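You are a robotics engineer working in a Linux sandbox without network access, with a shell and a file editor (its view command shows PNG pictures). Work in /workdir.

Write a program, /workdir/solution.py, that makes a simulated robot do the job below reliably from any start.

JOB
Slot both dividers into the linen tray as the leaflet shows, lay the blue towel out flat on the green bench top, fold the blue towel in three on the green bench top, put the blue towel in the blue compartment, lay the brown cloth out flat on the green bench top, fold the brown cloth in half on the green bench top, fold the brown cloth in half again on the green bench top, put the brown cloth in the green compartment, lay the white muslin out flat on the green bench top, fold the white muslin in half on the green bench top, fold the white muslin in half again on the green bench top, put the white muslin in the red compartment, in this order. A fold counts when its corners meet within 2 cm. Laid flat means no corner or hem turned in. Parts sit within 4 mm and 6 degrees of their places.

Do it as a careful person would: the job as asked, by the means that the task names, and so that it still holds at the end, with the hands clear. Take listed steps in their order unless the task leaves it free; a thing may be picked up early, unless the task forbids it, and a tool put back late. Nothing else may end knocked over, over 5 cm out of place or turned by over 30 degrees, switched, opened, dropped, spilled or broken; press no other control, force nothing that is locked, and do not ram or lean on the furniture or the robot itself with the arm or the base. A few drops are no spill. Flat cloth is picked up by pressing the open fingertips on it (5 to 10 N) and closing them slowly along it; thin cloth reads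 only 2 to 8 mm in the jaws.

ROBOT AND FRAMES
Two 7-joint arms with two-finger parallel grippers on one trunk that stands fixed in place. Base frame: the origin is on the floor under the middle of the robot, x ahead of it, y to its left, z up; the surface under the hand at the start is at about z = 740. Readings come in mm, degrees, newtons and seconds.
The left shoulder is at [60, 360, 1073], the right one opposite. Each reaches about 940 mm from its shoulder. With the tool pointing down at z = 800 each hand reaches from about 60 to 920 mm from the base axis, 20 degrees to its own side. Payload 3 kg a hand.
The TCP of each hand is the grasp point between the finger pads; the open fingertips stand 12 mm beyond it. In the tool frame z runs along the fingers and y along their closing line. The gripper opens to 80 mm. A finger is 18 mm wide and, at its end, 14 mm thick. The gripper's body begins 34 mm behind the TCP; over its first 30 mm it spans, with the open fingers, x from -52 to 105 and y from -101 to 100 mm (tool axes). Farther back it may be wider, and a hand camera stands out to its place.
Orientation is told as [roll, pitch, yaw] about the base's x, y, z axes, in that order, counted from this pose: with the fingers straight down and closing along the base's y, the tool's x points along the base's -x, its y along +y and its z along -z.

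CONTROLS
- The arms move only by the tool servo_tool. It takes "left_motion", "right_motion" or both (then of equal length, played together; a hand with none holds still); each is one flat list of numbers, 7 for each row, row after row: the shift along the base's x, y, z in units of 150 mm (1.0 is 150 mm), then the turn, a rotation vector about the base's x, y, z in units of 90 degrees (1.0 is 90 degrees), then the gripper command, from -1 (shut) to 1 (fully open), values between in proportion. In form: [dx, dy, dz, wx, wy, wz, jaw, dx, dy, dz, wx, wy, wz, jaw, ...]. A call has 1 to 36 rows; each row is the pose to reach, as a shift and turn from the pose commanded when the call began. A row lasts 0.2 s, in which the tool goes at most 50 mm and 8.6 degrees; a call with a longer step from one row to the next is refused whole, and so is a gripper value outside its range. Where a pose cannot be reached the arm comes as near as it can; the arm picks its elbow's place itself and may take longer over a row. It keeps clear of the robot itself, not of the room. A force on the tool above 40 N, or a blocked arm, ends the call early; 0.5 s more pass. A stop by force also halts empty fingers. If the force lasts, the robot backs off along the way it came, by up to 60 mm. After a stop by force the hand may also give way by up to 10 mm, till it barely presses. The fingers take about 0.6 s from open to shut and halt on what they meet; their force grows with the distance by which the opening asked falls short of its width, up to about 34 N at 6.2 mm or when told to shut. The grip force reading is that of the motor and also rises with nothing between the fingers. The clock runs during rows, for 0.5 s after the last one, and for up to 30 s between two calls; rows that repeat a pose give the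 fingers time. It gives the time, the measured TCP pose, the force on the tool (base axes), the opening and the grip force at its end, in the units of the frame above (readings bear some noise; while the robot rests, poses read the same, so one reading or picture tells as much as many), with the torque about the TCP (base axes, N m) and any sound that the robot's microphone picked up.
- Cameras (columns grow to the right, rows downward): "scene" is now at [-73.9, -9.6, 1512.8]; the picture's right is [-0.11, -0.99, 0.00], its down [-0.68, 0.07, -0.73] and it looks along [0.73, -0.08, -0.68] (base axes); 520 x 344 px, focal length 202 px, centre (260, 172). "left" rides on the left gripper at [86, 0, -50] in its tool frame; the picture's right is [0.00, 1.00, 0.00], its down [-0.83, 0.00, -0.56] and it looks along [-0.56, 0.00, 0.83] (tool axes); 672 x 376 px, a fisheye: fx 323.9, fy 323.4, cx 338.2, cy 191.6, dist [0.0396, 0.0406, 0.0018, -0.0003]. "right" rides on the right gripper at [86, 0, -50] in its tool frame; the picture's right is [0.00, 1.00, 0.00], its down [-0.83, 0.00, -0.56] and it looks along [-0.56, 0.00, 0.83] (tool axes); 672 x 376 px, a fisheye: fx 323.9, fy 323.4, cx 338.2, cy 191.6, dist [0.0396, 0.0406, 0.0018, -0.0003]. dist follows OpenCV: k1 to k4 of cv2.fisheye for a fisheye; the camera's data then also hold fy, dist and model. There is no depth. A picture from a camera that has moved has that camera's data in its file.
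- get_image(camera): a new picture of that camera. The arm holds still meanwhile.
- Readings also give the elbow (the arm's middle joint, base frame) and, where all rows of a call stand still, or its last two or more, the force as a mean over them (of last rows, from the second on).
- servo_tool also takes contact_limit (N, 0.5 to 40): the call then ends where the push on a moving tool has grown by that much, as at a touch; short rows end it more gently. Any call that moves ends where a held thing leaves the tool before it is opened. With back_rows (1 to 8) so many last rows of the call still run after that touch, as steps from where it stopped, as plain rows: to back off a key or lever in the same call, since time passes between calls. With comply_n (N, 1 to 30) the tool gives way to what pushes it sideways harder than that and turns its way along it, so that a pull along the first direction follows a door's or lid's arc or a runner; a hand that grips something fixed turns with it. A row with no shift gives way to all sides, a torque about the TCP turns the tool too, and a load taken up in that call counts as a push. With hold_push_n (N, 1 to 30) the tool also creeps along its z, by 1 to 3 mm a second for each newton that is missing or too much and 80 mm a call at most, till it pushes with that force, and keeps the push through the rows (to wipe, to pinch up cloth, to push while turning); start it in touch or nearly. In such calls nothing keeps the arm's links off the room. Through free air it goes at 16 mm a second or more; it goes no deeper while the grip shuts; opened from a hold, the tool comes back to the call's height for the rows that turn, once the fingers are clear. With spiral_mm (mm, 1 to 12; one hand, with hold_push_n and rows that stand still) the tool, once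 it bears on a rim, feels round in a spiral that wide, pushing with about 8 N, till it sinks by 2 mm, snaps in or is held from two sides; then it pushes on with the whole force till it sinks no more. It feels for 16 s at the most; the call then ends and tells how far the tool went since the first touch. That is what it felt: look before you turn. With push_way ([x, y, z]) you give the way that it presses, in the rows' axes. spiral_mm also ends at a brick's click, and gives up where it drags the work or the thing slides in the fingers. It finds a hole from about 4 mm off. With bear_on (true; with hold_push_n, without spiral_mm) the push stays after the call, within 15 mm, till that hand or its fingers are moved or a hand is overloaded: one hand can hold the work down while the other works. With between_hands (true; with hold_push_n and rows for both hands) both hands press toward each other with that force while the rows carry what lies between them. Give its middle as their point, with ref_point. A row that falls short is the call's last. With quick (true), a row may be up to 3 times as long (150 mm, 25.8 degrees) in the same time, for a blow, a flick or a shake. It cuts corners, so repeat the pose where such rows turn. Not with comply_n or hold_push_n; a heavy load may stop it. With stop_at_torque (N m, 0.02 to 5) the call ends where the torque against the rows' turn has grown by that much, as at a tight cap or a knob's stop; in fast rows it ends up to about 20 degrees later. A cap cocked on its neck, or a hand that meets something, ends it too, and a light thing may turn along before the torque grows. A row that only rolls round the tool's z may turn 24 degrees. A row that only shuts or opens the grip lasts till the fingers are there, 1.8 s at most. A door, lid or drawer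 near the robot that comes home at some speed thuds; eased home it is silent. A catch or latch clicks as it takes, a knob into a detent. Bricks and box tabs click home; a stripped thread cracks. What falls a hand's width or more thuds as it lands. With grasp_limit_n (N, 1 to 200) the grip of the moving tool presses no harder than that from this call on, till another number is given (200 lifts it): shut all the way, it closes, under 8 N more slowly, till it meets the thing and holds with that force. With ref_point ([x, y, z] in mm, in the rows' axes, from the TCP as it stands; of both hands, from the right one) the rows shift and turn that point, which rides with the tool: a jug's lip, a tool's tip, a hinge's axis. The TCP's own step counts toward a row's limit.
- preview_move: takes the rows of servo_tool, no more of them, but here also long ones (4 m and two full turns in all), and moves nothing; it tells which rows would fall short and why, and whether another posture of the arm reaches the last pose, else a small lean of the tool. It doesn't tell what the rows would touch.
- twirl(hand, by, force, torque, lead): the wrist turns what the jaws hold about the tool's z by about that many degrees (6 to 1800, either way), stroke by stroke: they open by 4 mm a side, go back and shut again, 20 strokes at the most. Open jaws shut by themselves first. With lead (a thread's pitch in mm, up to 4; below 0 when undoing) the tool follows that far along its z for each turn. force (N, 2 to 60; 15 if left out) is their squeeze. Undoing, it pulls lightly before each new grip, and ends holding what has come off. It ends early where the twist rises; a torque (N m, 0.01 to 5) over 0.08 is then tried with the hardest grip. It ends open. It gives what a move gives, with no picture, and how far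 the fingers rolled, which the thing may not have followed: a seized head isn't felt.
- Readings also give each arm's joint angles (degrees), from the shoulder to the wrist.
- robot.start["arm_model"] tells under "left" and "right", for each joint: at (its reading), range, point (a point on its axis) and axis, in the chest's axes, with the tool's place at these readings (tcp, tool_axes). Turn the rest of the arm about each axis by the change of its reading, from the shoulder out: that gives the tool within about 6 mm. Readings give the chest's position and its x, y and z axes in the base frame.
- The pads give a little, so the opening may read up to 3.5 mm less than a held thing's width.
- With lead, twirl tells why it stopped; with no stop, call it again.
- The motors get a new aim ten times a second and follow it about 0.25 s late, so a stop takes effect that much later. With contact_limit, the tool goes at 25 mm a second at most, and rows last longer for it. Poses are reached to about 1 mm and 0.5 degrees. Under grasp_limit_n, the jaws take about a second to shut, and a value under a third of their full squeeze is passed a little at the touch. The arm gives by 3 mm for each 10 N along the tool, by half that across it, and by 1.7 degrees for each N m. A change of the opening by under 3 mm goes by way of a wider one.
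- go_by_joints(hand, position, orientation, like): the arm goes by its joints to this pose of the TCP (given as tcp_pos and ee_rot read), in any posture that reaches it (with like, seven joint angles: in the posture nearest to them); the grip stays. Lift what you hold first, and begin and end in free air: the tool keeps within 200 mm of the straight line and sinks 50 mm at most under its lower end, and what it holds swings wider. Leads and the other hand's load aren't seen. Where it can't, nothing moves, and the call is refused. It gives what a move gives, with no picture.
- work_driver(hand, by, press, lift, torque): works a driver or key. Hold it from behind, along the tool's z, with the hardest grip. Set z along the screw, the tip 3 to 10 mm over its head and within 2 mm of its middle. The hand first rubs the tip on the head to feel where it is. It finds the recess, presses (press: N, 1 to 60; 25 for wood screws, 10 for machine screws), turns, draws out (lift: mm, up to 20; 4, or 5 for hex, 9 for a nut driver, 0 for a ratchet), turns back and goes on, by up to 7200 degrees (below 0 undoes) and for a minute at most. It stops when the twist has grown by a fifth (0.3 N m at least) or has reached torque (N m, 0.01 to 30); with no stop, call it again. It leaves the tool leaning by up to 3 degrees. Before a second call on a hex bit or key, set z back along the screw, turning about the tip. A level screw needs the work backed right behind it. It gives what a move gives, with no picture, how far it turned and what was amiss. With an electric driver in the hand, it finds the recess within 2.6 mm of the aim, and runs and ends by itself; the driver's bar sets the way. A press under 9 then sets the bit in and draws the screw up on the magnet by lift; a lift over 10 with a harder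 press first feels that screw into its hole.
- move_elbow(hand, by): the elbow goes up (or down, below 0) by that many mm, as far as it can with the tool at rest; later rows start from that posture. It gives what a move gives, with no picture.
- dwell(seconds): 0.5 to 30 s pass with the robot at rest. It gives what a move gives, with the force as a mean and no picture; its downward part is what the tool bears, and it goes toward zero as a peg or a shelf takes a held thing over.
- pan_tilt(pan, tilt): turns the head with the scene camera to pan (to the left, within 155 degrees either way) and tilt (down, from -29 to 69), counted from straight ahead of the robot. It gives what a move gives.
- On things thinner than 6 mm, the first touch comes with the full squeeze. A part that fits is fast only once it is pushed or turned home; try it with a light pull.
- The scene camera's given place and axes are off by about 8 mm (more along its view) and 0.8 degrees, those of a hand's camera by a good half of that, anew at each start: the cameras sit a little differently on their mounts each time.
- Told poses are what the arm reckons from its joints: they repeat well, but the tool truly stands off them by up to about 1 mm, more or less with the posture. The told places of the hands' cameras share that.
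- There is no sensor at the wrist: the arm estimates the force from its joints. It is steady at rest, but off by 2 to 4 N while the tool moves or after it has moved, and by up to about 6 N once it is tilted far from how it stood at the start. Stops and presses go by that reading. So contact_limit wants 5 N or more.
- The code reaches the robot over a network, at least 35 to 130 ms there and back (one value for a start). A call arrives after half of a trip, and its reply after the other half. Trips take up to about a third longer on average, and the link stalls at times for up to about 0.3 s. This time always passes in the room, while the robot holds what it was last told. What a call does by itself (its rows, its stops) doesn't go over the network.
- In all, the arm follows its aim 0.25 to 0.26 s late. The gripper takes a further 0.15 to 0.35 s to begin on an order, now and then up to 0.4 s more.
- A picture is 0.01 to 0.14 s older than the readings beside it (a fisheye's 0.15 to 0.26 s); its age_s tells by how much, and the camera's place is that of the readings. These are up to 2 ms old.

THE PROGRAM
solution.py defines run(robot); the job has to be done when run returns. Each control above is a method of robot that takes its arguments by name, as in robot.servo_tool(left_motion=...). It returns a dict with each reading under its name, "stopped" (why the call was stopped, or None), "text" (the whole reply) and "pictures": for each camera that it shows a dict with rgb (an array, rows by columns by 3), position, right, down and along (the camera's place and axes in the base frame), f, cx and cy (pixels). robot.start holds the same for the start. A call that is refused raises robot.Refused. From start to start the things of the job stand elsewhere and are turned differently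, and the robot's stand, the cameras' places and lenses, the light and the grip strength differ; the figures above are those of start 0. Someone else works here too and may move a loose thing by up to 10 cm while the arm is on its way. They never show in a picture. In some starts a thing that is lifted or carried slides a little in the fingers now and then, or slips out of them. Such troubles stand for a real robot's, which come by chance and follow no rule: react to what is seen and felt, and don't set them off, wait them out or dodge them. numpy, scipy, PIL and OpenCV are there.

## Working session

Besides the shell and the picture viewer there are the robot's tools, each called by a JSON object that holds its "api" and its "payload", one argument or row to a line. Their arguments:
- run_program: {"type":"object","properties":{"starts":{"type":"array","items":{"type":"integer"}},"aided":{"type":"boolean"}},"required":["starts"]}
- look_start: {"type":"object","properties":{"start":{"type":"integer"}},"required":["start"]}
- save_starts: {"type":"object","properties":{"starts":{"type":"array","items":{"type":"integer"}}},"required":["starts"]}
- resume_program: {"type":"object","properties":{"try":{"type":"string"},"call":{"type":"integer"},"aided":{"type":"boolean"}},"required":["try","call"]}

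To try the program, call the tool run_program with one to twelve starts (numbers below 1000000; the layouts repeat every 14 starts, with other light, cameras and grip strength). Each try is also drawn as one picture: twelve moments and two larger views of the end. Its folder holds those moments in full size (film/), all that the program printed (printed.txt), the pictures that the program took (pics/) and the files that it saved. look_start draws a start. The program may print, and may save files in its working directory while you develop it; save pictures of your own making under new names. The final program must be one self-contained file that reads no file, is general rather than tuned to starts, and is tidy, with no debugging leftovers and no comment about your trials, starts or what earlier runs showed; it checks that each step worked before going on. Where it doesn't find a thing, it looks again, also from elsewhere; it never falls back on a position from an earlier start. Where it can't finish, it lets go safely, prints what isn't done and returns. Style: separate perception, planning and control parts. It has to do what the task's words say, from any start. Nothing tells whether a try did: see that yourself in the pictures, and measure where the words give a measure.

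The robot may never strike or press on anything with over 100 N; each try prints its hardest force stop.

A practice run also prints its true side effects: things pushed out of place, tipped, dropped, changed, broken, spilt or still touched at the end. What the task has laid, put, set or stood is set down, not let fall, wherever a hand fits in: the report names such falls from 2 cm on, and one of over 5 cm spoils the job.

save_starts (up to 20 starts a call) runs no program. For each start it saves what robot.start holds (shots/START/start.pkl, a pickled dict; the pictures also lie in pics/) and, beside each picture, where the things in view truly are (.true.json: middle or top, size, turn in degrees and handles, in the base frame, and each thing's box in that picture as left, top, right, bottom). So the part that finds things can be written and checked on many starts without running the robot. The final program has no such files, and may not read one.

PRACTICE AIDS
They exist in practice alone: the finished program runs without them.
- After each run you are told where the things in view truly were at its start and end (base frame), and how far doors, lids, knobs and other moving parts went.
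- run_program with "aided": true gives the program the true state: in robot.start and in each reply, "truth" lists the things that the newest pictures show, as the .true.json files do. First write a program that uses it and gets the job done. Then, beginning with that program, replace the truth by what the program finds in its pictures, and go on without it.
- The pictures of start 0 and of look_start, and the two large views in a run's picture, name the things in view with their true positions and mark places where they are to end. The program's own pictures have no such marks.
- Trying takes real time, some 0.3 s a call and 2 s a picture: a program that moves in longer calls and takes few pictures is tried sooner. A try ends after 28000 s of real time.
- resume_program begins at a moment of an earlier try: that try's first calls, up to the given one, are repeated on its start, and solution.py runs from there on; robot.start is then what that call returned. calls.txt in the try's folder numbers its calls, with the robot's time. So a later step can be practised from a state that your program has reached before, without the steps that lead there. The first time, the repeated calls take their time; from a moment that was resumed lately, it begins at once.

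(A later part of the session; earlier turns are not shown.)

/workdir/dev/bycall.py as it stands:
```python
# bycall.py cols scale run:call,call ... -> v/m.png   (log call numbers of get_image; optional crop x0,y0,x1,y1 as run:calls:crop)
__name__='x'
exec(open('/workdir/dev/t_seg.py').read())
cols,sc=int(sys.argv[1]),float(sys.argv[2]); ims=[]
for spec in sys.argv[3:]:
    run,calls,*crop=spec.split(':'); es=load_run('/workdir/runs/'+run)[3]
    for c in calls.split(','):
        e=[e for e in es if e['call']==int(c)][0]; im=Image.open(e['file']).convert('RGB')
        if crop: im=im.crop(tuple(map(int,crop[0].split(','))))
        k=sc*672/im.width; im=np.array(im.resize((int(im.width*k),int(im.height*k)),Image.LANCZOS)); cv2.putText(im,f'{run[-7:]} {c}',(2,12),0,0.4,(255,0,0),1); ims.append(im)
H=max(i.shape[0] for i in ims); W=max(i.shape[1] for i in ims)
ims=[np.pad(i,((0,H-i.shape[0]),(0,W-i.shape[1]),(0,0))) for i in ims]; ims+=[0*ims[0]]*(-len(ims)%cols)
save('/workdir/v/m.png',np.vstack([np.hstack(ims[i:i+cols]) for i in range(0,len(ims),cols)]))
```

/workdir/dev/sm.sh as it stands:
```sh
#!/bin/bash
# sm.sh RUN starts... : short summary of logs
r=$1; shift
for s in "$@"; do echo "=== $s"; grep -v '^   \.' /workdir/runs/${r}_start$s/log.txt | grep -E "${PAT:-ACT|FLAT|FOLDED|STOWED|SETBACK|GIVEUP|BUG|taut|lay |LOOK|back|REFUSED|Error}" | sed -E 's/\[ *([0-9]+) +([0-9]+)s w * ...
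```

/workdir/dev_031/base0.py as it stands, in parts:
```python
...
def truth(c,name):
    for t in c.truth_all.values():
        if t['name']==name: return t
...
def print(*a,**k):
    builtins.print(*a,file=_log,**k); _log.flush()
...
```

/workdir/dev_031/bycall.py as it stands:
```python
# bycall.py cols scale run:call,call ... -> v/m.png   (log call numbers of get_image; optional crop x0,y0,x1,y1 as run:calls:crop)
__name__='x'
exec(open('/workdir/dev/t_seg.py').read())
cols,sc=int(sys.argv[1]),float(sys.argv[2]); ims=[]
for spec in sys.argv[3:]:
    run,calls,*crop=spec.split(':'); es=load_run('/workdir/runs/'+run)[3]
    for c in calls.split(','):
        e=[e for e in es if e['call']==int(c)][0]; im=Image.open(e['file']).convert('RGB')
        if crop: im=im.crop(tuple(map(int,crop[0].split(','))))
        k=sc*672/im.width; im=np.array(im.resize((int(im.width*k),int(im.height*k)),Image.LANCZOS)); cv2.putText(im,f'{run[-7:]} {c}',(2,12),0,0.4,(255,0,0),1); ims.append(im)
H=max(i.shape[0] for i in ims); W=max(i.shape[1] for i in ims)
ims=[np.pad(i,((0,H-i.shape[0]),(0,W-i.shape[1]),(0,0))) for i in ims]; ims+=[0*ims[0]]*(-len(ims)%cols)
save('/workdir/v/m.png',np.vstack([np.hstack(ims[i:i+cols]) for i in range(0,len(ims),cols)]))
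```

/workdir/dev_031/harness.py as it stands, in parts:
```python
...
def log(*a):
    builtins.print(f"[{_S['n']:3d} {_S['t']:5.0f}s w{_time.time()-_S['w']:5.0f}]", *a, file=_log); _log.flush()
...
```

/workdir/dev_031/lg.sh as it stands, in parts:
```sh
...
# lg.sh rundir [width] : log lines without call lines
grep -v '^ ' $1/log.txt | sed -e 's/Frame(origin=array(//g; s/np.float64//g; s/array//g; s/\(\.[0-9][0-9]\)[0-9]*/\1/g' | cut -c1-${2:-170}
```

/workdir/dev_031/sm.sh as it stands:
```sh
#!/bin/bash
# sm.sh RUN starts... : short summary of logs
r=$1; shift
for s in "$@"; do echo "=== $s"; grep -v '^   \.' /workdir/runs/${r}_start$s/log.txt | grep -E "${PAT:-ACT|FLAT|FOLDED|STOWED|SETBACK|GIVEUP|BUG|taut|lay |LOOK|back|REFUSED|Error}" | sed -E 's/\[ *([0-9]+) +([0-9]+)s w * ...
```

```bash
cd /workdir; PAT="FLAT|FOLDED|clamp|hanging|laid|STOWED|SETBACK|TIMEUP" W=250 dev/sm.sh 031 8 9 5 7 11 | grep -v "^[0-9]* [0-9]*s clamp {'left" | grep -v "clamped" | sed 's/np.float64//g'; for s in 0 1 2 6 10 8 9; do echo == $s; grep -E "clamped|hanging|STOWED" runs/031_start$s/log.txt | sed -n '8,10p' | cut -c1-200; done
```

```text
=== 8
125 209s FLAT 2 T0.98
143 240s FOLDED 0.675 off [4 -1 -9 -1] [4 4 2 4] [288, 290, 155, 129, 321, 322]
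169 280s FOLDED 1 off [7 3 6 -3] [2 4 2 4] [289, 295, 119, 125, 321, 311]
194 322s clamp {'right': (3, 28, ([516, -36, 753]), ([0. , 0, -0]))}
199 334s hanging T0.08
200 340s laid {'right': (3, 28, ([610, -670, 773]), ([0, 0, -1. ]))}
205 346s STOWED T0.33 [759 -670] [290, 294, 117, 110, 316, 311]
279 474s FLAT 2 T0.95
304 512s FOLDED 1 off [-3 3 -3 -8. ] [2 6. 9 2] [18, 8, 268, 267, 265, 270]
337 568s FOLDED 1 off [8 0 12 2] [5 4 6 8] [26, 5, 25, 1, 5, 26]
361 612s clamp {'right': (2, 27, ([515, -63. , 755]), ([-0, -0, 1]))}
365 620s hanging T0.12
366 624s laid {'right': (2, 28, ([789, -519, 773]), ([1, 0, 0]))}
370 628s STOWED T0.26 [844 -488] [29, 7, 28, 3, 5, 28]
433 737s FLAT 1 T0.98
459 777s FOLDED 1 off [-2 1 1 -1] [4. 3. 5 4] [273, 269, 6, 17, 274, 268]
485 823s FOLDED 1 off [3 3 0 4. ] [4 5 4 5] [11, 10, 6, 6, 12, 8]
509 864s clamp {'right': (3, 28, ([516, -68, 755]), ([0, -0, -0]))}
513 872s hanging T0.1
514 875s laid {'right': (3, 27, ([599. , -524. , 774]), ([1, 0, 2]))}
518 879s STOWED T0.26 [656 -489] [5, 9, 5, 4, 10, 4]
=== 9
34 52s SETBACK the long divider did not find its slots
127 214s FLAT 2 T0.97
153 260s FOLDED 0.675 off [1 -2. -9 -6] [4 3 7 10] [285, 285, 138, 114, 315, 308]
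178 300s FOLDED 1 off [3 8 6 -7] [1 6 6 4] [295, 288, 132, 110, 319, 312]
202 342s clamp {'right': (3, 31, ([515, -4, 753. ]), ([1, 0, 1]))}
207 354s hanging T0.07
208 360s laid {'right': (3, 30, ([610, -567, 773]), ([2, 1. , 0]))}
213 367s STOWED T0.34 [758 -566] [293, 287, 129, 111, 313, 314]
282 494s FLAT 2 T0.97
307 533s FOLDED 1 off [3 -3 -4 -0] [6 3 7 3] [267, 264, 9, 4, 264, 267]
340 588s FOLDED 1 off [5 -1 2 -0. ] [4 4 4 2] [2, 10, 9, 5, 9, 7]
364 629s clamp {'right': (3, 31, ([515, -1. , 755]), ([0, 1. , 0]))}
368 637s hanging T0.12
369 640s laid {'right': (3, 31, ([787, -385, 773]), ([0, -1, 1]))}
373 644s STOWED T0.26 [841. -383] [1, 14, 6, 17, 8, 16]
427 743s FLAT 2 T0.97
453 783s FOLDED 1 off [5 -1 -1 -0] [4 4 3. 7] [7, 16, 268, 273, 270, 271]
486 838s FOLDED 1 off [6. 1 -1 -0] [3 5 5 4. ] [2, 7, 8, 7, 6, 9]
510 880s clamp {'right': (3, 31, ([515, -0, 756]), ([1, 0, 1]))}
514 887s hanging T0.12
515 890s laid {'right': (3, 31, ([595, -388, 774]), ([2, 0, 2]))}
519 895s STOWED T0.26 [652 -384] [4, 10, 10, 8, 11, 12]
=== 5
167 292s FLAT 3 T0.96
184 322s FOLDED 0.675 off [5 -2 -12 -6] [5 6 5 5] [278, 289, 126, 152, 315, 314]
210 364s FOLDED 1 off [6 5. 3 7. ] [4 5 3 5] [285, 297, 130, 130, 317, 321]
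234 406s clamp {'right': (3, 37, ([516. , -36, 753]), ([1. , -1, 1]))}
239 418s hanging T0.06
240 424s laid {'right': (3, 37, ([613, -667, 775]), ([1, -0, 3]))}
245 431s STOWED T0.34 [761 -666] [288, 293, 126, 126, 315, 318]
448 805s FLAT 8 T0.95
481 854s FOLDED 1 off [-1 10 -6 3] [3 5 4 4] [28, 18, 273, 266, 268, 273]
512 909s TIMEUP
=== 7
244 438s FLAT 7 T0.98
270 484s FOLDED 0.675 off [-1 -1 -7 -1] [3 1 3 3] [294, 288, 143, 134, 325, 320]
295 524s FOLDED 1 off [5 0 3 3] [5 2 5 1] [293, 293, 128, 128, 323, 316]
319 566s clamp {'right': (3, 26, ([514, -28, 752]), ([-0, -0, 0. ]))}
324 578s hanging T0.08
325 584s laid {'right': (3, 26, ([613, -666, 773]), ([-0, 0, 1]))}
330 591s STOWED T0.33 [761 -666] [279, 282, 123, 123, 306, 307]
435 781s FLAT 3 T0.95
468 832s FOLDED 1 off [-0. 1 -6 -4] [5 4. 6 4] [270, 262, 16, 9, 266, 266]
501 887s FOLDED 1 off [-4 -0 5. 1] [4. 4 4 7] [19, 6, 23, 7, 6, 25]
508 901s TIMEUP
=== 11
125 216s FLAT 3 T0.97
151 262s FOLDED 0.675 off [-0 -0 -10 -5. ] [2 4 6 11] [289, 274, 145, 125, 313, 311]
177 301s FOLDED 1 off [6 7 2 -4] [3 7 8 2] [288, 274, 118, 120, 314, 296]
201 342s clamp {'right': (3, 33, ([513. , -38, 754]), ([-3, -0, 0]))}
206 354s hanging T0.07
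207 359s laid {'right': (3, 33, ([610, -668, 774]), ([-0, -3. , 2]))}
212 366s STOWED T0.34 [758 -669] [280, 273, 122, 115, 306, 296]
477 873s FLAT 9 T0.95
508 921s TIMEUP
== 0
[429   734s w 2071] clamped ([[521, -96, 745], [517, -95, 745], [511, -100, 741], [532, -106, 741]], 0.26, 764.0)
[432   742s w 2111] hanging ([[948, -541, 936], [945, -539, 940], [939, -543, 930], [940, -542, 786]], 0.11, 948.0)
[437   750s w 2146] STOWED ([[771, -542, 747], [768, -542, 747], [768, -483, 753], [838, -486, 747]], 0.23, 797.0) [ 844.5 -483.2] [3, 70, 59, 87, 59, 90]
== 1
[396   688s w 1781] clamped ([[557, -67, 744], [540, -66, 744], [530, -77, 743], [524, -48, 747]], 0.29, 765.0)
[399   696s w 1813] hanging ([[803, -472, 748], [793, -231, 741], [836, -331, 762], [951, -430, 948]], 0.48, 949.0)
[404   704s w 1841] STOWED ([[800, -472, 746], [789, -227, 741], [820, -325, 760], [768, -421, 747]], 0.42, 805.0) [ 840.4 -385. ] [245, 110, 105, 60, 149, 195]
== 2
[431   745s w 2083] clamped ([[516, -92, 750], [547, -99, 744], [554, -106, 742], [536, -107, 742]], 0.28, 760.0)
[434   753s w 2118] hanging ([[954, -549, 961], [870, -560, 748], [825, -347, 747], [842, -466, 758]], 0.34, 961.0)
[439   761s w 2145] STOWED ([[772, -541, 747], [862, -558, 747], [820, -345, 748], [820, -456, 751]], 0.33, 799.0) [ 842.1 -488.9] [92, 111, 217, 98, 202, 110]
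== 6
[392   688s w 1822] clamped ([[515, -101, 749], [515, -96, 750], [511, -103, 738], [527, -106, 741]], 0.26, 769.0)
[395   697s w 1860] hanging ([[927, -588, 933], [938, -590, 936], [906, -572, 933], [921, -577, 914]], 0.12, 950.0)
[400   704s w 1894] STOWED ([[771, -602, 755], [771, -597, 757], [764, -548, 747], [793, -580, 747]], 0.25, 771.0) [ 842.1 -533.2] [5, 43, 50, 32, 55, 30]
== 10
[501   878s w 2318] clamped ([[529, -103, 743], [529, -91, 748], [524, -90, 751], [535, -91, 745]], 0.27, 762.0)
[504   886s w 2366] hanging ([[832, -319, 741], [804, -391, 780], [956, -542, 931], [848, -404, 790]], 0.28, 946.0)
[509   894s w 2404] STOWED ([[845, -307, 745], [797, -376, 741], [784, -542, 748], [826, -379, 779]], 0.32, 795.0) [ 839.2 -487.6] [84, 171, 167, 82, 243, 48]
== 8
[362   612s w 1569] clamped ([[503, -98, 762], [527, -104, 747], [509, -95, 754], [502, -97, 746]], 0.26, 762.0)
[365   620s w 1601] hanging ([[943, -556, 970], [965, -562, 946], [946, -553, 962], [937, -555, 958]], 0.12, 970.0)
[370   628s w 1629] STOWED ([[757, -556, 769], [778, -561, 750], [758, -552, 767], [757, -559, 768]], 0.26, 774.0) [ 844.2 -488.6] [29, 7, 28, 3, 5, 28]
== 9
[365   629s w 1553] clamped ([[509, -67, 749], [511, -66, 751], [508, -59, 754], [508, -69, 748]], 0.27, 760.0)
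[368   637s w 1583] hanging ([[915, -434, 932], [921, -430, 938], [938, -443, 955], [910, -394, 914]], 0.12, 961.0)
[373   644s w 1612] STOWED ([[758, -452, 752], [758, -451, 753], [757, -445, 755], [768, -439, 748]], 0.26, 774.0) [ 841.  -383.7] [1, 14, 6, 17, 8, 16]
```

```bash
cd /workdir; python3 dev/bycall.py 4 0.5 031_start0:437 031_start1:404 031_start2:439 031_start6:400 031_start10:509; grep STOWED runs/031_start{8,9}/log.txt | cut -c1-60
```

```text
runs/031_start8/log.txt:[205   346s w  862] STOWED ([[877, -
runs/031_start8/log.txt:[370   628s w 1629] STOWED ([[757, -
runs/031_start8/log.txt:[518   879s w 2297] STOWED ([[571, -
runs/031_start9/log.txt:[213   367s w  875] STOWED ([[878, -
runs/031_start9/log.txt:[373   644s w 1612] STOWED ([[758, -
runs/031_start9/log.txt:[519   895s w 2286] STOWED ([[571, -
```

```bash
cd /workdir; python3 dev/bycall.py 3 0.7 031_start0:437 031_start1:404 031_start2:439 031_start6:400 031_start10:509 031_start8:370,518 031_start9:373,519
```

```text
(no output)
```

View /workdir/v/m.png

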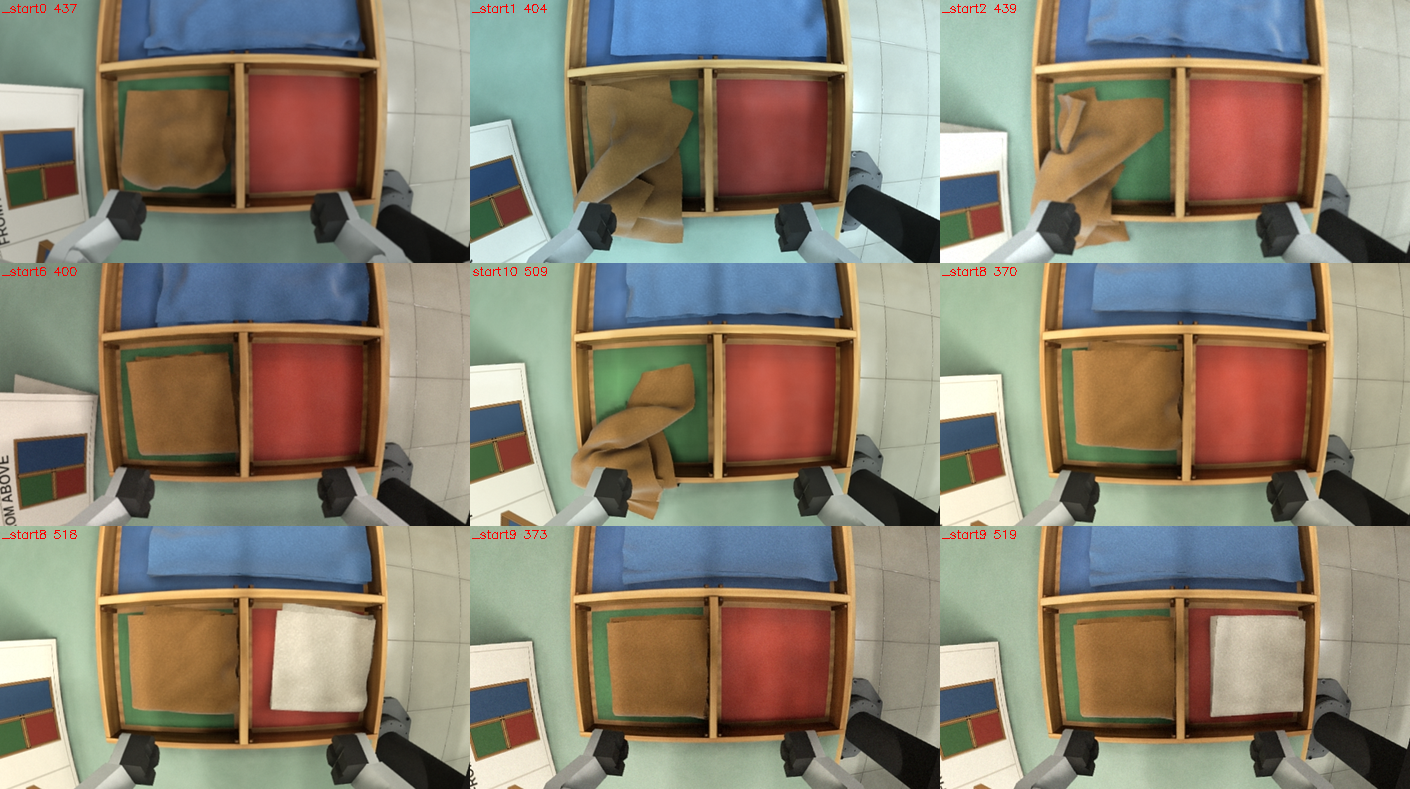

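```bash
cd /workdir; cat > dev/t_fold.py <<'E'
import re,sys,glob,json,numpy as np
np.set_printoptions(precision=0,suppress=True,linewidth=220)
def truths(d):
    out={}
    for l in open(d+'/truth.txt'):
        n,c,j=l.split(' ',2); out[int(n)]=json.loads(j)
    return out
NAME={'blue':'blue towel','brown':'brown cloth','white':'white muslin'}
for run in sys.argv[1:]:
  for d in sorted(glob.glob(f'runs/{run}_start*'),key=lambda s:int(s.split('start')[-1])):
    T=truths(d); col=None; pre=None; k=0
    for l in open(d+'/log.txt'):
        if l.startswith('   .'): continue
        m=re.match(r'\[ *(\d+) +(\d+)s w *\d+\] (\w+) (.*)',l)
        if not m: continue
        n,tag,rest=int(m[1]),m[3],m[4]
        if tag=='LOOK': col=rest.split()[0]; lastlook=n
        def K(n): return np.array(T[max(i for i in T if i<=n)][NAME[col]]['own_corners'])
        if tag=='FLAT': k=0
        if tag=='clamp': w=[float(x) for x in re.findall(r"': \(([\d.]+)",rest)]; before=K(lastlook)
        if tag=='clamped': cl=K(n)
        if tag=='back': bk=rest.split(' ([[')[0]; mid=K(n)
        if tag=='FOLDED' and col!='blue':
            k+=1; A=K(n)
            if k==1:
                front=np.argsort(before[:,0])[:2]; back=np.argsort(before[:,0])[2:]
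                front=front[np.argsort(-before[front,1])]; back=back[np.argsort(-before[back,1])]
                e=[A[f]-A[b] for f,b in zip(front,back)]
                print(d[5:],col,'F1 w',w,'L',e[0],'R',e[1],'backmoved',A[back[0]]-mid[back[0]],A[back[1]]-mid[back[1]],'wid %.0f %.0f'%(np.linalg.norm(A[front[0]]-A[front[1]]),np.linalg.norm(A[back[0]]-A[back[1]])),'clampx',cl[front,0], rest.split(' [')[1][:-1])
            else:
                front=np.argsort(before[:,0])[:2]; back=np.argsort(before[:,0])[2:]
                print(d[5:],col,'   F2 w',w,'moved',*[A[f]-A[back].mean(axis=0) for f in front],'still',*[A[b]-A[back].mean(axis=0) for b in back],'max %.0f'%max(np.linalg.norm(a-b) for a in A for b in A))
E
python3 dev/t_fold.py 031; grep -h "clamp {'right" runs/031_start*/log.txt | sed -E "s/.*\(([0-9.]+), ([0-9.]+), array.*/\1/" | tr '\n' ' '
```

```text
031_start0 brown F1 w [1.6, 1.8] L [-21.   3.   6.] R [-9.  2.  0.] backmoved [4. 0. 1.] [ 1. -1. -4.] wid 268 267 clampx [510. 512.]  2.6 -5.2 -4.9  4.1
031_start0 brown    F2 w [2.3, 2.3] moved [-8. -6.  4.] [-8. -2.  4.] still [ -2. -10.   0.] [ 2. 10.  0.] max 21
031_start0 white F1 w [1.6, 1.8] L [3. 3. 0.] R [-7.  1.  1.] backmoved [ 0. -2.  0.] [ 5. -2.  0.] wid 275 273 clampx [505. 506.]  5.   3.2  2.1 -0.8
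031_start1 brown F1 w [1.8, 1.8] L [-13.  -5.   1.] R [-21.  -4.  20.] backmoved [8. 0. 0.] [4. 2. 1.] wid 267 266 clampx [509. 511.]  0.5 -2.3 -4.7  0. 
031_start1 brown    F2 w [2.1, 1.8] moved [-6. 23.  0.] [-16.  -2.   0.] still [-6.  6.  0.] [ 6. -6.  0.] max 31
031_start2 brown F1 w [1.8, 1.5] L [-15.   2.   2.] R [-18.  -3.   5.] backmoved [13.  0.  0.] [2. 1. 0.] wid 269 264 clampx [508. 515.]  7.4  0.2 -4.4  3.7
031_start2 brown    F2 w [2.0, 2.0] moved [-8.  3.  2.] [-15. -21.  -2.] still [0. 8. 0.] [ 0. -8. -0.] max 33
031_start5 brown F1 w [1.6, 1.6] L [-18.   1.  -1.] R [-26.  -6.   9.] backmoved [0. 0. 1.] [2. 0. 0.] wid 273 266 clampx [517. 526.] -1.8 10.6 -6.8  3.7
031_start6 brown F1 w [1.8, 1.8] L [-16.   3.   2.] R [ 0. -6.  1.] backmoved [ 4. -2. -4.] [ 1. -2.  1.] wid 266 258 clampx [512. 510.] -0.2  0.1 -8.7 -3.8
031_start6 brown    F2 w [2.4, 2.1] moved [-2. -4.  4.] [-6. -4.  6.] still [-2. -8. -0.] [2. 8. 0.] max 17
031_start6 white F1 w [1.8, 1.8] L [-14.  -1.   1.] R [-1.  1.  2.] backmoved [1. 1. 0.] [0. 0. 0.] wid 269 271 clampx [511. 509.] 0.4 5.1 0.3 1.6
031_start6 white    F2 w [2.1, 2.1] moved [-10. -24.   0.] [ -8. -22.  -0.] still [-0.  6.  0.] [ 0. -6. -0.] max 31
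031_start7 brown F1 w [2.0, 1.7] L [-8.  4. -1.] R [-15.  -4.   0.] backmoved [ 1. -2. -1.] [11. -2.  0.] wid 270 262 clampx [514. 508.] -0.   1.4 -6.1 -4.6
031_start7 brown    F2 w [2.0, 2.0] moved [ 6. 21.  1.] [ 0. -1.  5.] still [-2. -3.  0.] [2. 3. 0.] max 25
031_start8 brown F1 w [1.8, 2.1] L [-1. -2.  8.] R [-18.  -3.   0.] backmoved [2. 0. 0.] [5. 1. 0.] wid 268 267 clampx [513. 514.] -3.7  3.8 -3.4 -8. 
031_start8 brown    F2 w [2.2, 2.1] moved [ 6. 24.  6.] [ 2. -1.  0.] still [-2.  1.  0.] [ 2. -1. -0.] max 26
031_start8 white F1 w [2.1, 1.8] L [-3.  1.  5.] R [-8.  5. 14.] backmoved [ 0.  0. -4.] [2. 0. 0.] wid 269 273 clampx [511. 503.] -2.5  1.8  1.1 -1.7
031_start8 white    F2 w [2.2, 2.2] moved [-4.  0. 10.] [-7.  2.  5.] still [-2. -2.  0.] [2. 2. 0.] max 12
031_start9 brown F1 w [1.7, 2.5] L [-3.  0.  3.] R [-8. -3.  3.] backmoved [ 18.  14. -21.] [ 6.  0. -7.] wid 267 264 clampx [507. 506.]  3.5 -3.5 -4.4 -0.5
031_start9 brown    F2 w [2.1, 2.1] moved [-2.  2.  3.] [-9. -2.  1.] still [-1.  2.  2.] [ 1. -2. -2.] max 10
031_start9 white F1 w [1.7, 1.7] L [-9.  3. 13.] R [-7. -2.  0.] backmoved [4. 0. 0.] [ 0. -1. -2.] wid 273 268 clampx [507. 509.]  5.4 -1.7 -1.7 -0.9
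031_start9 white    F2 w [2.1, 2.1] moved [-2. -4.  4.] [-2. -6.  5.] still [-2. -2. -2.] [2. 2. 2.] max 9
031_start10 brown F1 w [1.6, 1.6] L [6. 9. 0.] R [-9.  0. 14.] backmoved [0. 1. 0.] [ 3.  0. -2.] wid 263 254 clampx [508. 510.]  -0.3  -4.2 -11.3  -0.2
031_start10 brown    F2 w [2.2, 2.2] moved [-12.  -4.   5.] [-10.  -3.   1.] still [-5.  3. -1.] [ 5. -3.  1.] max 17
3.5 2.3 3.1 1.3 3.4 1.6 3.5 3.0 1.5 3.2 3.3 2.7 3.4 3.5 2.9 3.2 3.6 3.1 3.1 
```

```bash
cd /workdir; grep -hE "^\[.*\] back" runs/031_start{5,0,6,9}/log.txt | cut -c1-220; grep -l PEEK=True runs/0*/solution.py | head; grep -c "over" runs/030_start0/log.txt
```

```text
[178   313s w  774] back [860.5 -67.7] [[858.8, 77.8], [854.1, -201.2]] ([[857, -201, 750], [842, 76, 764], [620, 77, 826], [622, -213, 822]], 0.69, 826.0)
[204   356s w  894] back [715.7 -35.2] [[713.6, 110.2], [711.3, -169.5]] ([[714, -169, 751], [697, 109, 764], [570, 113, 743], [571, -178, 753]], 0.42, 829.0)
[475   845s w 2315] back [723.  -34.4] [[732.0, 97.4], [734.5, -163.1]] ([[731, -166, 741], [588, -172, 803], [588, 99, 810], [731, 100, 748]], 0.68, 811.0)
[509   903s w 2497] back [717.1 -33.7] [[709.8, 38.8], [736.1, -88.0]] ([[585, -107, 818], [590, -79, 824], [715, -78, 749], [717, -97, 750]], 0.36, 826.0)
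[179   313s w  859] back [860.8 -70.8] [[857.5, 71.2], [862.0, -210.8]] ([[623, -218, 808], [621, 77, 826], [853, 77, 741], [842, -201, 759]], 0.67, 826.0)
[205   353s w  975] back [716.8 -35.1] [[714.7, 104.3], [712.4, -178.5]] ([[568, -181, 755], [573, 114, 742], [708, 112, 741], [700, -167, 759]], 0.41, 829.0)
[364   632s w 1779] back [723.8 -34.1] [[712.4, 105.6], [719.6, -156.3]] ([[589, -164, 820], [720, -159, 748], [717, 107, 743], [588, 99, 823]], 0.63, 823.0)
[397   684s w 1932] back [720.1 -34. ] [[715.4, 33.6], [721.0, -96.6]] ([[586, -97, 817], [586, -105, 821], [717, -101, 744], [717, -81, 748]], 0.34, 826.0)
[503   858s w 2501] back [722.  -37.3] [[716.6, 91.2], [716.6, -179.8]] ([[715, -181, 741], [713, 92, 741], [586, 96, 824], [587, -171, 825]], 0.65, 825.0)
[528   900s w 2646] back [724.6 -36.2] [[724.0, 43.7], [734.7, -91.0]] ([[587, -104, 815], [725, -91, 741], [728, -94, 741], [587, -97, 812]], 0.33, 817.0)
[131   235s w  585] back [860.5 -32.8] [[858.8, 102.2], [854.3, -182.7]] ([[622, 110, 824], [616, -177, 826], [859, -184, 743], [859, 104, 741]], 0.71, 828.0)
[157   276s w  702] back [719.8 -34.7] [[721.1, 100.8], [716.5, -183.6]] ([[587, 108, 743], [577, -184, 750], [719, -184, 743], [720, 102, 741]], 0.42, 828.0)
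[327   581s w 1547] back [723.2 -36.8] [[721.1, 97.4], [718.8, -164.6]] ([[587, -171, 821], [712, -158, 754], [720, 99, 746], [590, 97, 820]], 0.63, 822.0)
[361   637s w 1701] back [716.5 -34.6] [[715.5, 31.2], [715.5, -96.5]] ([[585, -100, 825], [585, -101, 825], [712, -99, 741], [713, -83, 744]], 0.32, 830.0)
[468   823s w 2199] back [722.5 -41.1] [[718.1, 98.2], [720.4, -169.8]] ([[719, 99, 741], [588, 90, 819], [589, -176, 823], [717, -171, 741]], 0.64, 823.0)
[502   880s w 2399] back [722.3 -32.5] [[734.5, 6.5], [715.8, -109.1]] ([[719, -105, 741], [717, -91, 742], [588, -98, 822], [588, -99, 822]], 0.34, 824.0)
[147   252s w  565] back [861.    2.3] [[852.2, 138.0], [854.4, -150.0]] ([[621, 142, 833], [618, -140, 831], [855, -150, 742], [839, 134, 751]], 0.68, 833.0)
[172   293s w  668] back [716.4   0.2] [[707.9, 135.3], [707.9, -153.5]] ([[583, 143, 742], [569, -149, 744], [708, -152, 742], [696, 131, 751]], 0.41, 827.0)
[301   524s w 1275] back [721.8  -1.1] [[716.6, 122.6], [714.3, -140.8]] ([[587, 130, 823], [587, -128, 823], [709, -140, 750], [699, 110, 768]], 0.62, 824.0)
[334   580s w 1423] back [720.9  -2.5] [[723.5, 59.4], [707.9, -75.9]] ([[712, -72, 749], [587, -61, 825], [586, -69, 820], [714, -75, 745]], 0.33, 825.0)
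[447   776s w 1910] back [724.2   0.5] [[713.8, 138.2], [716.1, -129.7]] ([[589, -135, 823], [717, -130, 743], [712, 137, 741], [590, 135, 826]], 0.64, 826.0)
[480   830s w 2053] back [723.6  -1.1] [[719.6, 54.5], [719.6, -78.2]] ([[587, -66, 825], [587, -69, 825], [712, -78, 741], [714, -72, 751]], 0.34, 825.0)
runs/024_start6/solution.py
runs/025_start6/solution.py
runs/026_start6/solution.py
runs/027_start6/solution.py
runs/028_start6/solution.py
runs/029_start2/solution.py
2
```

```bash
cd /workdir; python3 dev/bycall.py 2 1.0 031_start6:501,502 031_start5:474,475 031_start5:508,509
```

```text
(no output)
```

View /workdir/v/m.png

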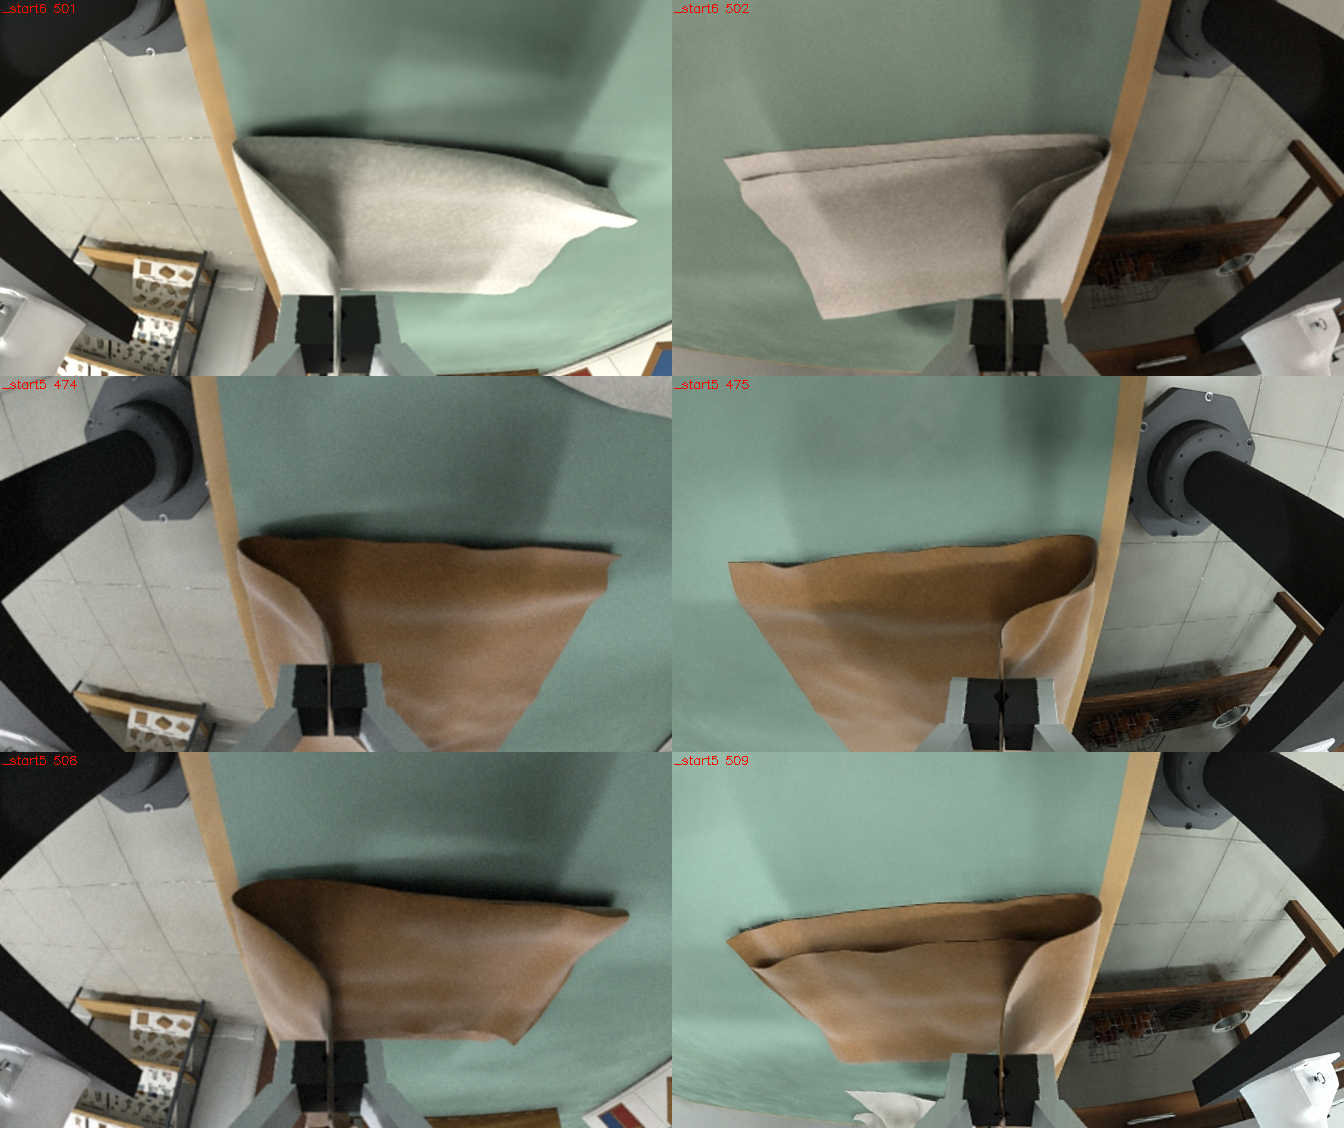

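```bash
cd /workdir; for s in 0 1 2 3 4 5 6 7 8 9 10 11; do grep -E "FOLDED|clamp \{'right|clamped|hanging|laid|STOWED" runs/030_start$s/log.txt | grep -B3 -A3 "hanging" | cut -c1-210 | sed "s/^/$s /"; done | grep -v "^[0-9]* --" | sed -E 's/w *[0-9]+\]//; s/array//g'
```

```text
0 [193   321s  FOLDED 1.0 off [13.2  8.2  0.5  2.5] [296, 293, 96, 129, 309, 320]
0 [207   348s  clamp {'right': (2.3, 33.8, ([515.4, -36.9, 756.1]), ([-0.9, -0.8,  0.4]))}
0 [208   348s  clamped ([[533, -100, 743], [829, -67, 742], [817, 28, 741], [522, 27, 740]], 0.36, 755.0)
0 [211   357s  hanging ([[864, -685, 1087], [924, -670, 803], [888, -582, 814], [858, -632, 1075]], 0.07, 1113.0)
0 [212   363s  laid {'right': (2.3, 33.9, ([ 617.5, -662.6,  773.7]), ([-0.5, -0.9,  0.9]))}
0 [216   367s  STOWED ([[620, -727, 750], [913, -683, 747], [870, -590, 747], [606, -600, 747]], 0.37, 765.0) [ 766.8 -664.5] [296, 264, 102, 128, 285, 318]
2 [236   389s  FOLDED 1.0 off [ 5.6 -5.4 -0.1  5.7] [16, 11, 10, 19, 15, 3]
2 [250   412s  clamp {'right': (2.0, 41.0, ([515.5, -34.6, 756.9]), ([ 1.5, -3.1,  1.7]))}
2 [251   412s  clamped ([[663, 23, 744], [652, 36, 742], [650, 33, 750], [649, 36, 741]], 0.26, 755.0)
2 [254   418s  hanging ([[788, -444, 803], [786, -442, 805], [798, -434, 816], [762, -443, 809]], 0.1, 951.0)
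2 [255   422s  laid {'right': (1.8, 40.4, ([ 607.6, -485.1,  775.3]), ([ 2.4, -0.6,  4.1]))}
2 [259   426s  STOWED ([[730, -428, 747], [727, -421, 747], [721, -419, 756], [718, -422, 747]], 0.27, 763.0) [ 665.8 -486.6] [8, 10, 11, 13, 16, 9]
3 [182   305s  FOLDED 1.0 off [6.8 2.5 5.2 3.9] [293, 290, 133, 135, 321, 321]
3 [197   334s  clamp {'right': (3.1, 32.9, ([516. , -37.6, 755.4]), ([-1.7, -1.5,  0.2]))}
3 [198   334s  clamped ([[519, -100, 743], [814, -95, 743], [811, 38, 741], [519, 33, 738]], 0.36, 755.0)
3 [201   343s  hanging ([[868, -688, 1096], [917, -680, 810], [881, -567, 817], [862, -586, 1085]], 0.07, 1108.0)
3 [202   348s  laid {'right': (3.1, 33.0, ([ 614.6, -668.2,  772.4]), ([0.1, 0. , 0.3]))}
3 [206   353s  STOWED ([[606, -730, 749], [900, -698, 749], [855, -587, 747], [612, -656, 747]], 0.33, 770.0) [ 763.3 -668.5] [296, 253, 120, 74, 287, 291]
4 [172   280s  FOLDED 1.0 off [11.  -8.8  7.   0.1] [1, 10, 7, 5, 7, 5]
4 [187   305s  clamp {'right': (2.9, 42.7, ([515.2, -36.5, 756.7]), ([-1.8,  2.3, -2. ]))}
4 [188   305s  clamped ([[637, -101, 741], [636, -102, 741], [641, -99, 742], [621, -107, 741]], 0.25, 770.0)
4 [191   312s  hanging ([[939, -508, 816], [955, -531, 816], [964, -526, 814], [958, -543, 840]], 0.11, 957.0)
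4 [192   315s  laid {'right': (2.9, 42.8, ([ 785.2, -485.2,  775.7]), ([1.5, 0.1, 3.2]))}
4 [196   320s  STOWED ([[875, -517, 747], [874, -559, 747], [883, -552, 749], [857, -561, 747]], 0.23, 783.0) [ 839.9 -486. ] [42, 28, 12, 48, 36, 17]
4 [280   467s  clamped ([[511, -175, 754], [510, 98, 754], [780, 102, 741], [780, -172, 741]], 0.98, 754.0)
```

```bash
cd /workdir; for s in 0 1 2 6 10 8 9; do echo == $s; n=$(grep -n "clamp {'right" runs/031_start$s/log.txt | sed -n 2p | cut -d: -f1); sed -n "$((n-11)),$((n+1))p" runs/031_start$s/log.txt | grep -vE "quick|clamp \{" | cut -c1-250 | sed -E 's/w *[0-9]+\]//'; done
```

```text
== 0
   . 418  717.6 2  r[559.4 -35.4 811.8][0. 0. 0.] F[-1. -2.  0.] w75.9 g0 
[421   720s  LOOK brown area 0.23 [606.5 -34.9] yaw 0.0 [141.2 126.6 133.8 130.3] gaps [4.1 6.1 3.5 3. ] wavy 1 ([[536, -96, 744], [532, -96, 744], [527, -101, 741], [549, -106, 742]], 0.27, 765.0)
[421   720s  edge [8.1 8.2] turn 0.0 [-5.1 -0. ]
   . 423  725.3 6  r[531.9 -37.9 731.8][-55.  -0.  90.] F[-2. -1. -2.] w63.0 g0 
   . 424  726.7 2 {'grasp_limit_n': 10} r[531.1 -37.5 733.1][-55.   0.  90.] F[-0. -0. -1.] w48.1 g0 
   . 425  731.2 20  r[515.1 -38.4 755.4][-55.  -0.  90.] F[-2. -1. -1.] w3.0 g6 
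   . 426  732.0 1 {'grasp_limit_n': 200} r[515.3 -38.2 755.7][-55.  -0.  90.] F[-2. -1. -0.] w3.0 g6 
   . 427  732.7 1  r[515.2 -38.2 755.6][-55.  -0.  90.] F[-2. -1. -0.] w3.0 g6 
   . 428  734.1 2  r[515.5 -37.9 756.5][-55.  -0.  90.] F[-2. -0.  2.] w2.3 g34 
[429   734s  clamped ([[521, -96, 745], [517, -95, 745], [511, -100, 741], [532, -106, 741]], 0.26, 764.0)
== 1
   . 385  670.5 2  l[560.9  -0.2 812.5][0. 0. 1.] F[-0. -2. -0.] w75.9 g0 
[388   673s  LOOK brown area 0.25 [611.   -0.2] yaw -1.1 [148.6 135.2 136.1 135.7] gaps [4.5 3.9 6.8 3.1] wavy 4 ([[561, -66, 744], [545, -66, 744], [535, -77, 743], [532, -50, 741]], 0.28, 766.0)
[388   673s  edge [11.  10.5] turn 1.1 [-7.6  0.2]
   . 390  678.5 6  r[533.1 -21.4 730.2][-55.  -0.  90.] F[-1.  2. -1.] w67.6 g0 
   . 391  679.5 2 {'grasp_limit_n': 10} r[532.9 -20.9 730.6][-55.   0.  90.] F[-1.  2. -1.] w56.2 g0 
   . 392  684.8 23  r[515.  -21.8 755.9][-55.   0.  90.] F[ 1.  2. -0.] w1.8 g8 
   . 393  685.6 1 {'grasp_limit_n': 200} r[514.9 -21.7 756. ][-55.   0.  90.] F[ 1.  2. -0.] w1.8 g9 
   . 394  686.4 1  r[514.9 -21.7 756. ][-55.   0.  90.] F[ 1.  2. -0.] w1.8 g9 
   . 395  687.7 2  r[514.9 -21.7 756. ][-55.   0.  90.] F[ 0.  2. -0.] w1.3 g45 STOP stopped in row 2 (right hand): the held thing left the tool; the commanded pose is now the measured one
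[396   688s  clamped ([[557, -67, 744], [540, -66, 744], [530, -77, 743], [524, -48, 747]], 0.29, 765.0)
== 2
   . 420  727.9 4 {'hold_push_n': 6.0, 'push_way': [0, 0, -1]} r[563.3 -34.9 756.2][ 0. -0. -0.] F[4. 1. 6.] w76.0 g0 
   . 421  729.0 2  r[561.7 -35.6 813.5][0. 0. 0.] F[ 1.  0. -0.] w76.0 g0 
[424   732s  LOOK brown area 0.25 [612.  -34.9] yaw 0.0 [134.9 137.4 140.3 137.4] gaps [2.2 3.4 6.6 5.1] wavy 2 ([[525, -92, 740], [551, -98, 743], [557, -106, 742], [540, -106, 741]], 0.27, 757.0)
[424   732s  edge [4.5 4.5] turn -0.1 [-1.4 -0.1]
   . 426  736.9 6  r[530.7 -64.3 735.1][-55.   0.  90.] F[ 0. -2.  1.] w57.0 g0 
   . 427  738.4 2 {'grasp_limit_n': 10} r[530.2 -64.3 735.3][-55.  -0.  90.] F[ 1. -1.  0.] w42.0 g0 
   . 428  742.7 19  r[515.3 -63.6 755.7][-55.  -0.  90.] F[ 2.  0. -1.] w1.8 g9 
   . 429  744.0 1 {'grasp_limit_n': 200} r[515.1 -64.1 755.5][-55.  -0.  90.] F[ 3.  1. -2.] w1.5 g41 
   . 430  744.8 1  r[515.2 -64.1 755.6][-55.  -0.  90.] F[ 3.  1. -1.] w1.5 g41 
[431   745s  clamped ([[516, -92, 750], [547, -99, 744], [554, -106, 742], [536, -107, 742]], 0.28, 760.0)
== 6
   . 381  669.9 4 {'hold_push_n': 6.0, 'push_way': [0, 0, -1]} r[560.1 -34.3 755.5][ 0.  0. -1.] F[2. 6. 6.] w75.6 g0 
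   . 382  671.1 2  r[558.6 -35.4 812.7][-0.  0. -1.] F[ 1.  3. -0.] w75.6 g0 
[385   674s  LOOK brown area 0.23 [607.4 -34.7] yaw 0.5 [135.8 126.4 133.7 130.1] gaps [2.1 3.9 5.  3.9] wavy 2 ([[534, -101, 744], [534, -97, 745], [531, -102, 741], [547, -105, 742]], 0.27, 770.0)
[385   674s  edge [13.5  9.8] turn -0.6 [-8.6 -0.3]
   . 387  679.3 6  r[533.6 -34.9 729.7][-55.  -0.  90.] F[ 3. -0.  2.] w69.6 g0 
   . 388  680.8 2 {'grasp_limit_n': 10} r[533.5 -35.1 729.6][-55.   0.  90.] F[ 5. -1.  0.] w54.6 g0 
   . 389  686.0 23  r[515.6 -35.6 756.4][-55.  -0.  90.] F[ 4. -2.  1.] w3.3 g10 
   . 390  687.3 1 {'grasp_limit_n': 200} r[515.4 -35.5 756.4][-55.  -0.  90.] F[ 4. -2.  1.] w2.7 g32 
   . 391  688.1 1  r[515.5 -35.5 756.4][-55.  -0.  90.] F[ 4. -1.  2.] w2.7 g32 
[392   688s  clamped ([[515, -101, 749], [515, -96, 750], [511, -103, 738], [527, -106, 741]], 0.26, 769.0)
== 10
   . 490  861.7 4 {'hold_push_n': 6.0, 'push_way': [0, 0, -1]} r[560.3 -33.5 755.6][ 0.  0. -0.] F[ 2. -1.  6.] w76.0 g0 
   . 491  862.9 2  r[559.6 -34.3 812.8][ 0.  0. -0.] F[-1. -2.  0.] w76.0 g0 
[494   866s  LOOK brown area 0.24 [606.  -32.4] yaw -0.4 [141.4 129.3 139.7 129.3] gaps [4.  3.6 3.5 2.2] wavy 2 ([[537, -103, 743], [537, -90, 748], [534, -88, 750], [543, -91, 745]], 0.27, 762.0)
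[494   866s  edge [5.9 5.9] turn 0.4 [-2.9 -2.6]
   . 496  870.9 6  r[529.4 -51.5 733.2][-55.  -0.  90.] F[-1.  0. -1.] w59.0 g0 
   . 497  871.9 2 {'grasp_limit_n': 10} r[529.7 -50.7 734.4][-55.  -0.  90.] F[-1.  0.  1.] w50.0 g0 
   . 498  876.3 19  r[514.6 -50.  756. ][-55.   0.  90.] F[0. 1. 0.] w1.6 g21 
   . 499  877.1 1 {'grasp_limit_n': 200} r[514.7 -50.  755.9][-55.   0.  90.] F[ 0.  1. -0.] w1.6 g21 
   . 500  877.9 1  r[514.7 -50.1 755.9][-55.   0.  90.] F[ 0.  1. -0.] w1.6 g20 
[501   878s  clamped ([[529, -103, 743], [529, -91, 748], [524, -90, 751], [535, -91, 745]], 0.27, 762.0)
== 8
   . 351  592.8 4 {'hold_push_n': 6.0, 'push_way': [0, 0, -1]} r[560.9 -38.3 756. ][ 0. -0.  2.] F[ 2. -0.  7.] w75.8 g0 
   . 352  594.0 2  r[559.4 -39.5 812. ][-0.  0.  2.] F[ 0. -1. -1.] w75.8 g0 
[355   596s  LOOK brown area 0.24 [612.  -35.4] yaw 0.4 [131.5 142.  140.3 132.9] gaps [ 2.5  5.4 11.   7.5] wavy 2 ([[533, -101, 742], [559, -105, 744], [537, -97, 742], [534, -102, 741]], 0.27, 762.0)
[355   596s  edge [ 3.6 12.6] turn -0.5 [-5.   0.5]
   . 357  602.0 6  r[533.3 -64.4 731.6][-55.   0.  90.] F[-0. -0.  0.] w66.9 g0 
   . 358  603.8 2 {'grasp_limit_n': 10} r[534.7 -64.4 731.8][-56.  -0.  90.] F[-0. -1.  2.] w46.2 g0 
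   . 359  610.0 22  r[515.1 -63.  754.9][-55.   0.  90.] F[-1. -0.  0.] w3.4 g12 
   . 360  611.3 1 {'grasp_limit_n': 200} r[515.2 -63.  755.3][-55.   0.  90.] F[-1. -1.  1.] w2.9 g28 
   . 361  612.1 1  r[515.2 -63.  755.2][-55.   0.  90.] F[-1. -0.  1.] w2.9 g28 
[362   612s  clamped ([[503, -98, 762], [527, -104, 747], [509, -95, 754], [502, -97, 746]], 0.26, 762.0)
== 9
   . 354  611.6 4 {'hold_push_n': 6.0, 'push_way': [0, 0, -1]} l[560.   -0.2 755.9][-0.  0.  0.] F[2. 2. 8.] w76.0 g0 
   . 355  612.6 2  l[558.6   0.6 812.3][-0.  0.  0.] F[-1.  1. -2.] w76.0 g0 
[358   615s  LOOK brown area 0.24 [608.   1.] yaw -0.0 [139.3 129.3 139.3 129.3] gaps [2.6 3.6 3.5 3.2] wavy 0 ([[536, -67, 745], [537, -66, 746], [532, -60, 745], [533, -70, 742]], 0.27, 756.0)
[358   615s  edge [6.7 6.7] turn -0.1 [-3.7 -1. ]
   . 360  620.4 6  r[531.4  -0.9 733.4][-55.   0.  90.] F[1. 0. 2.] w60.9 g0 
   . 361  622.0 2 {'grasp_limit_n': 10} r[531.1  -0.7 733. ][-55.  -0.  90.] F[2. 1. 4.] w43.7 g0 
   . 362  626.6 20  r[515.7  -1.  755.6][-55.   0.  90.] F[1. 1. 1.] w3.6 g8 
   . 363  627.9 1 {'grasp_limit_n': 200} r[515.8  -1.  755.7][-55.   0.  90.] F[0. 1. 0.] w3.1 g31 
   . 364  628.7 1  r[515.7  -1.  755.7][-55.   0.  90.] F[1. 1. 1.] w3.1 g31 
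[365   629s  clamped ([[509, -67, 749], [511, -66, 751], [508, -59, 754], [508, -69, 748]], 0.27, 760.0)
```

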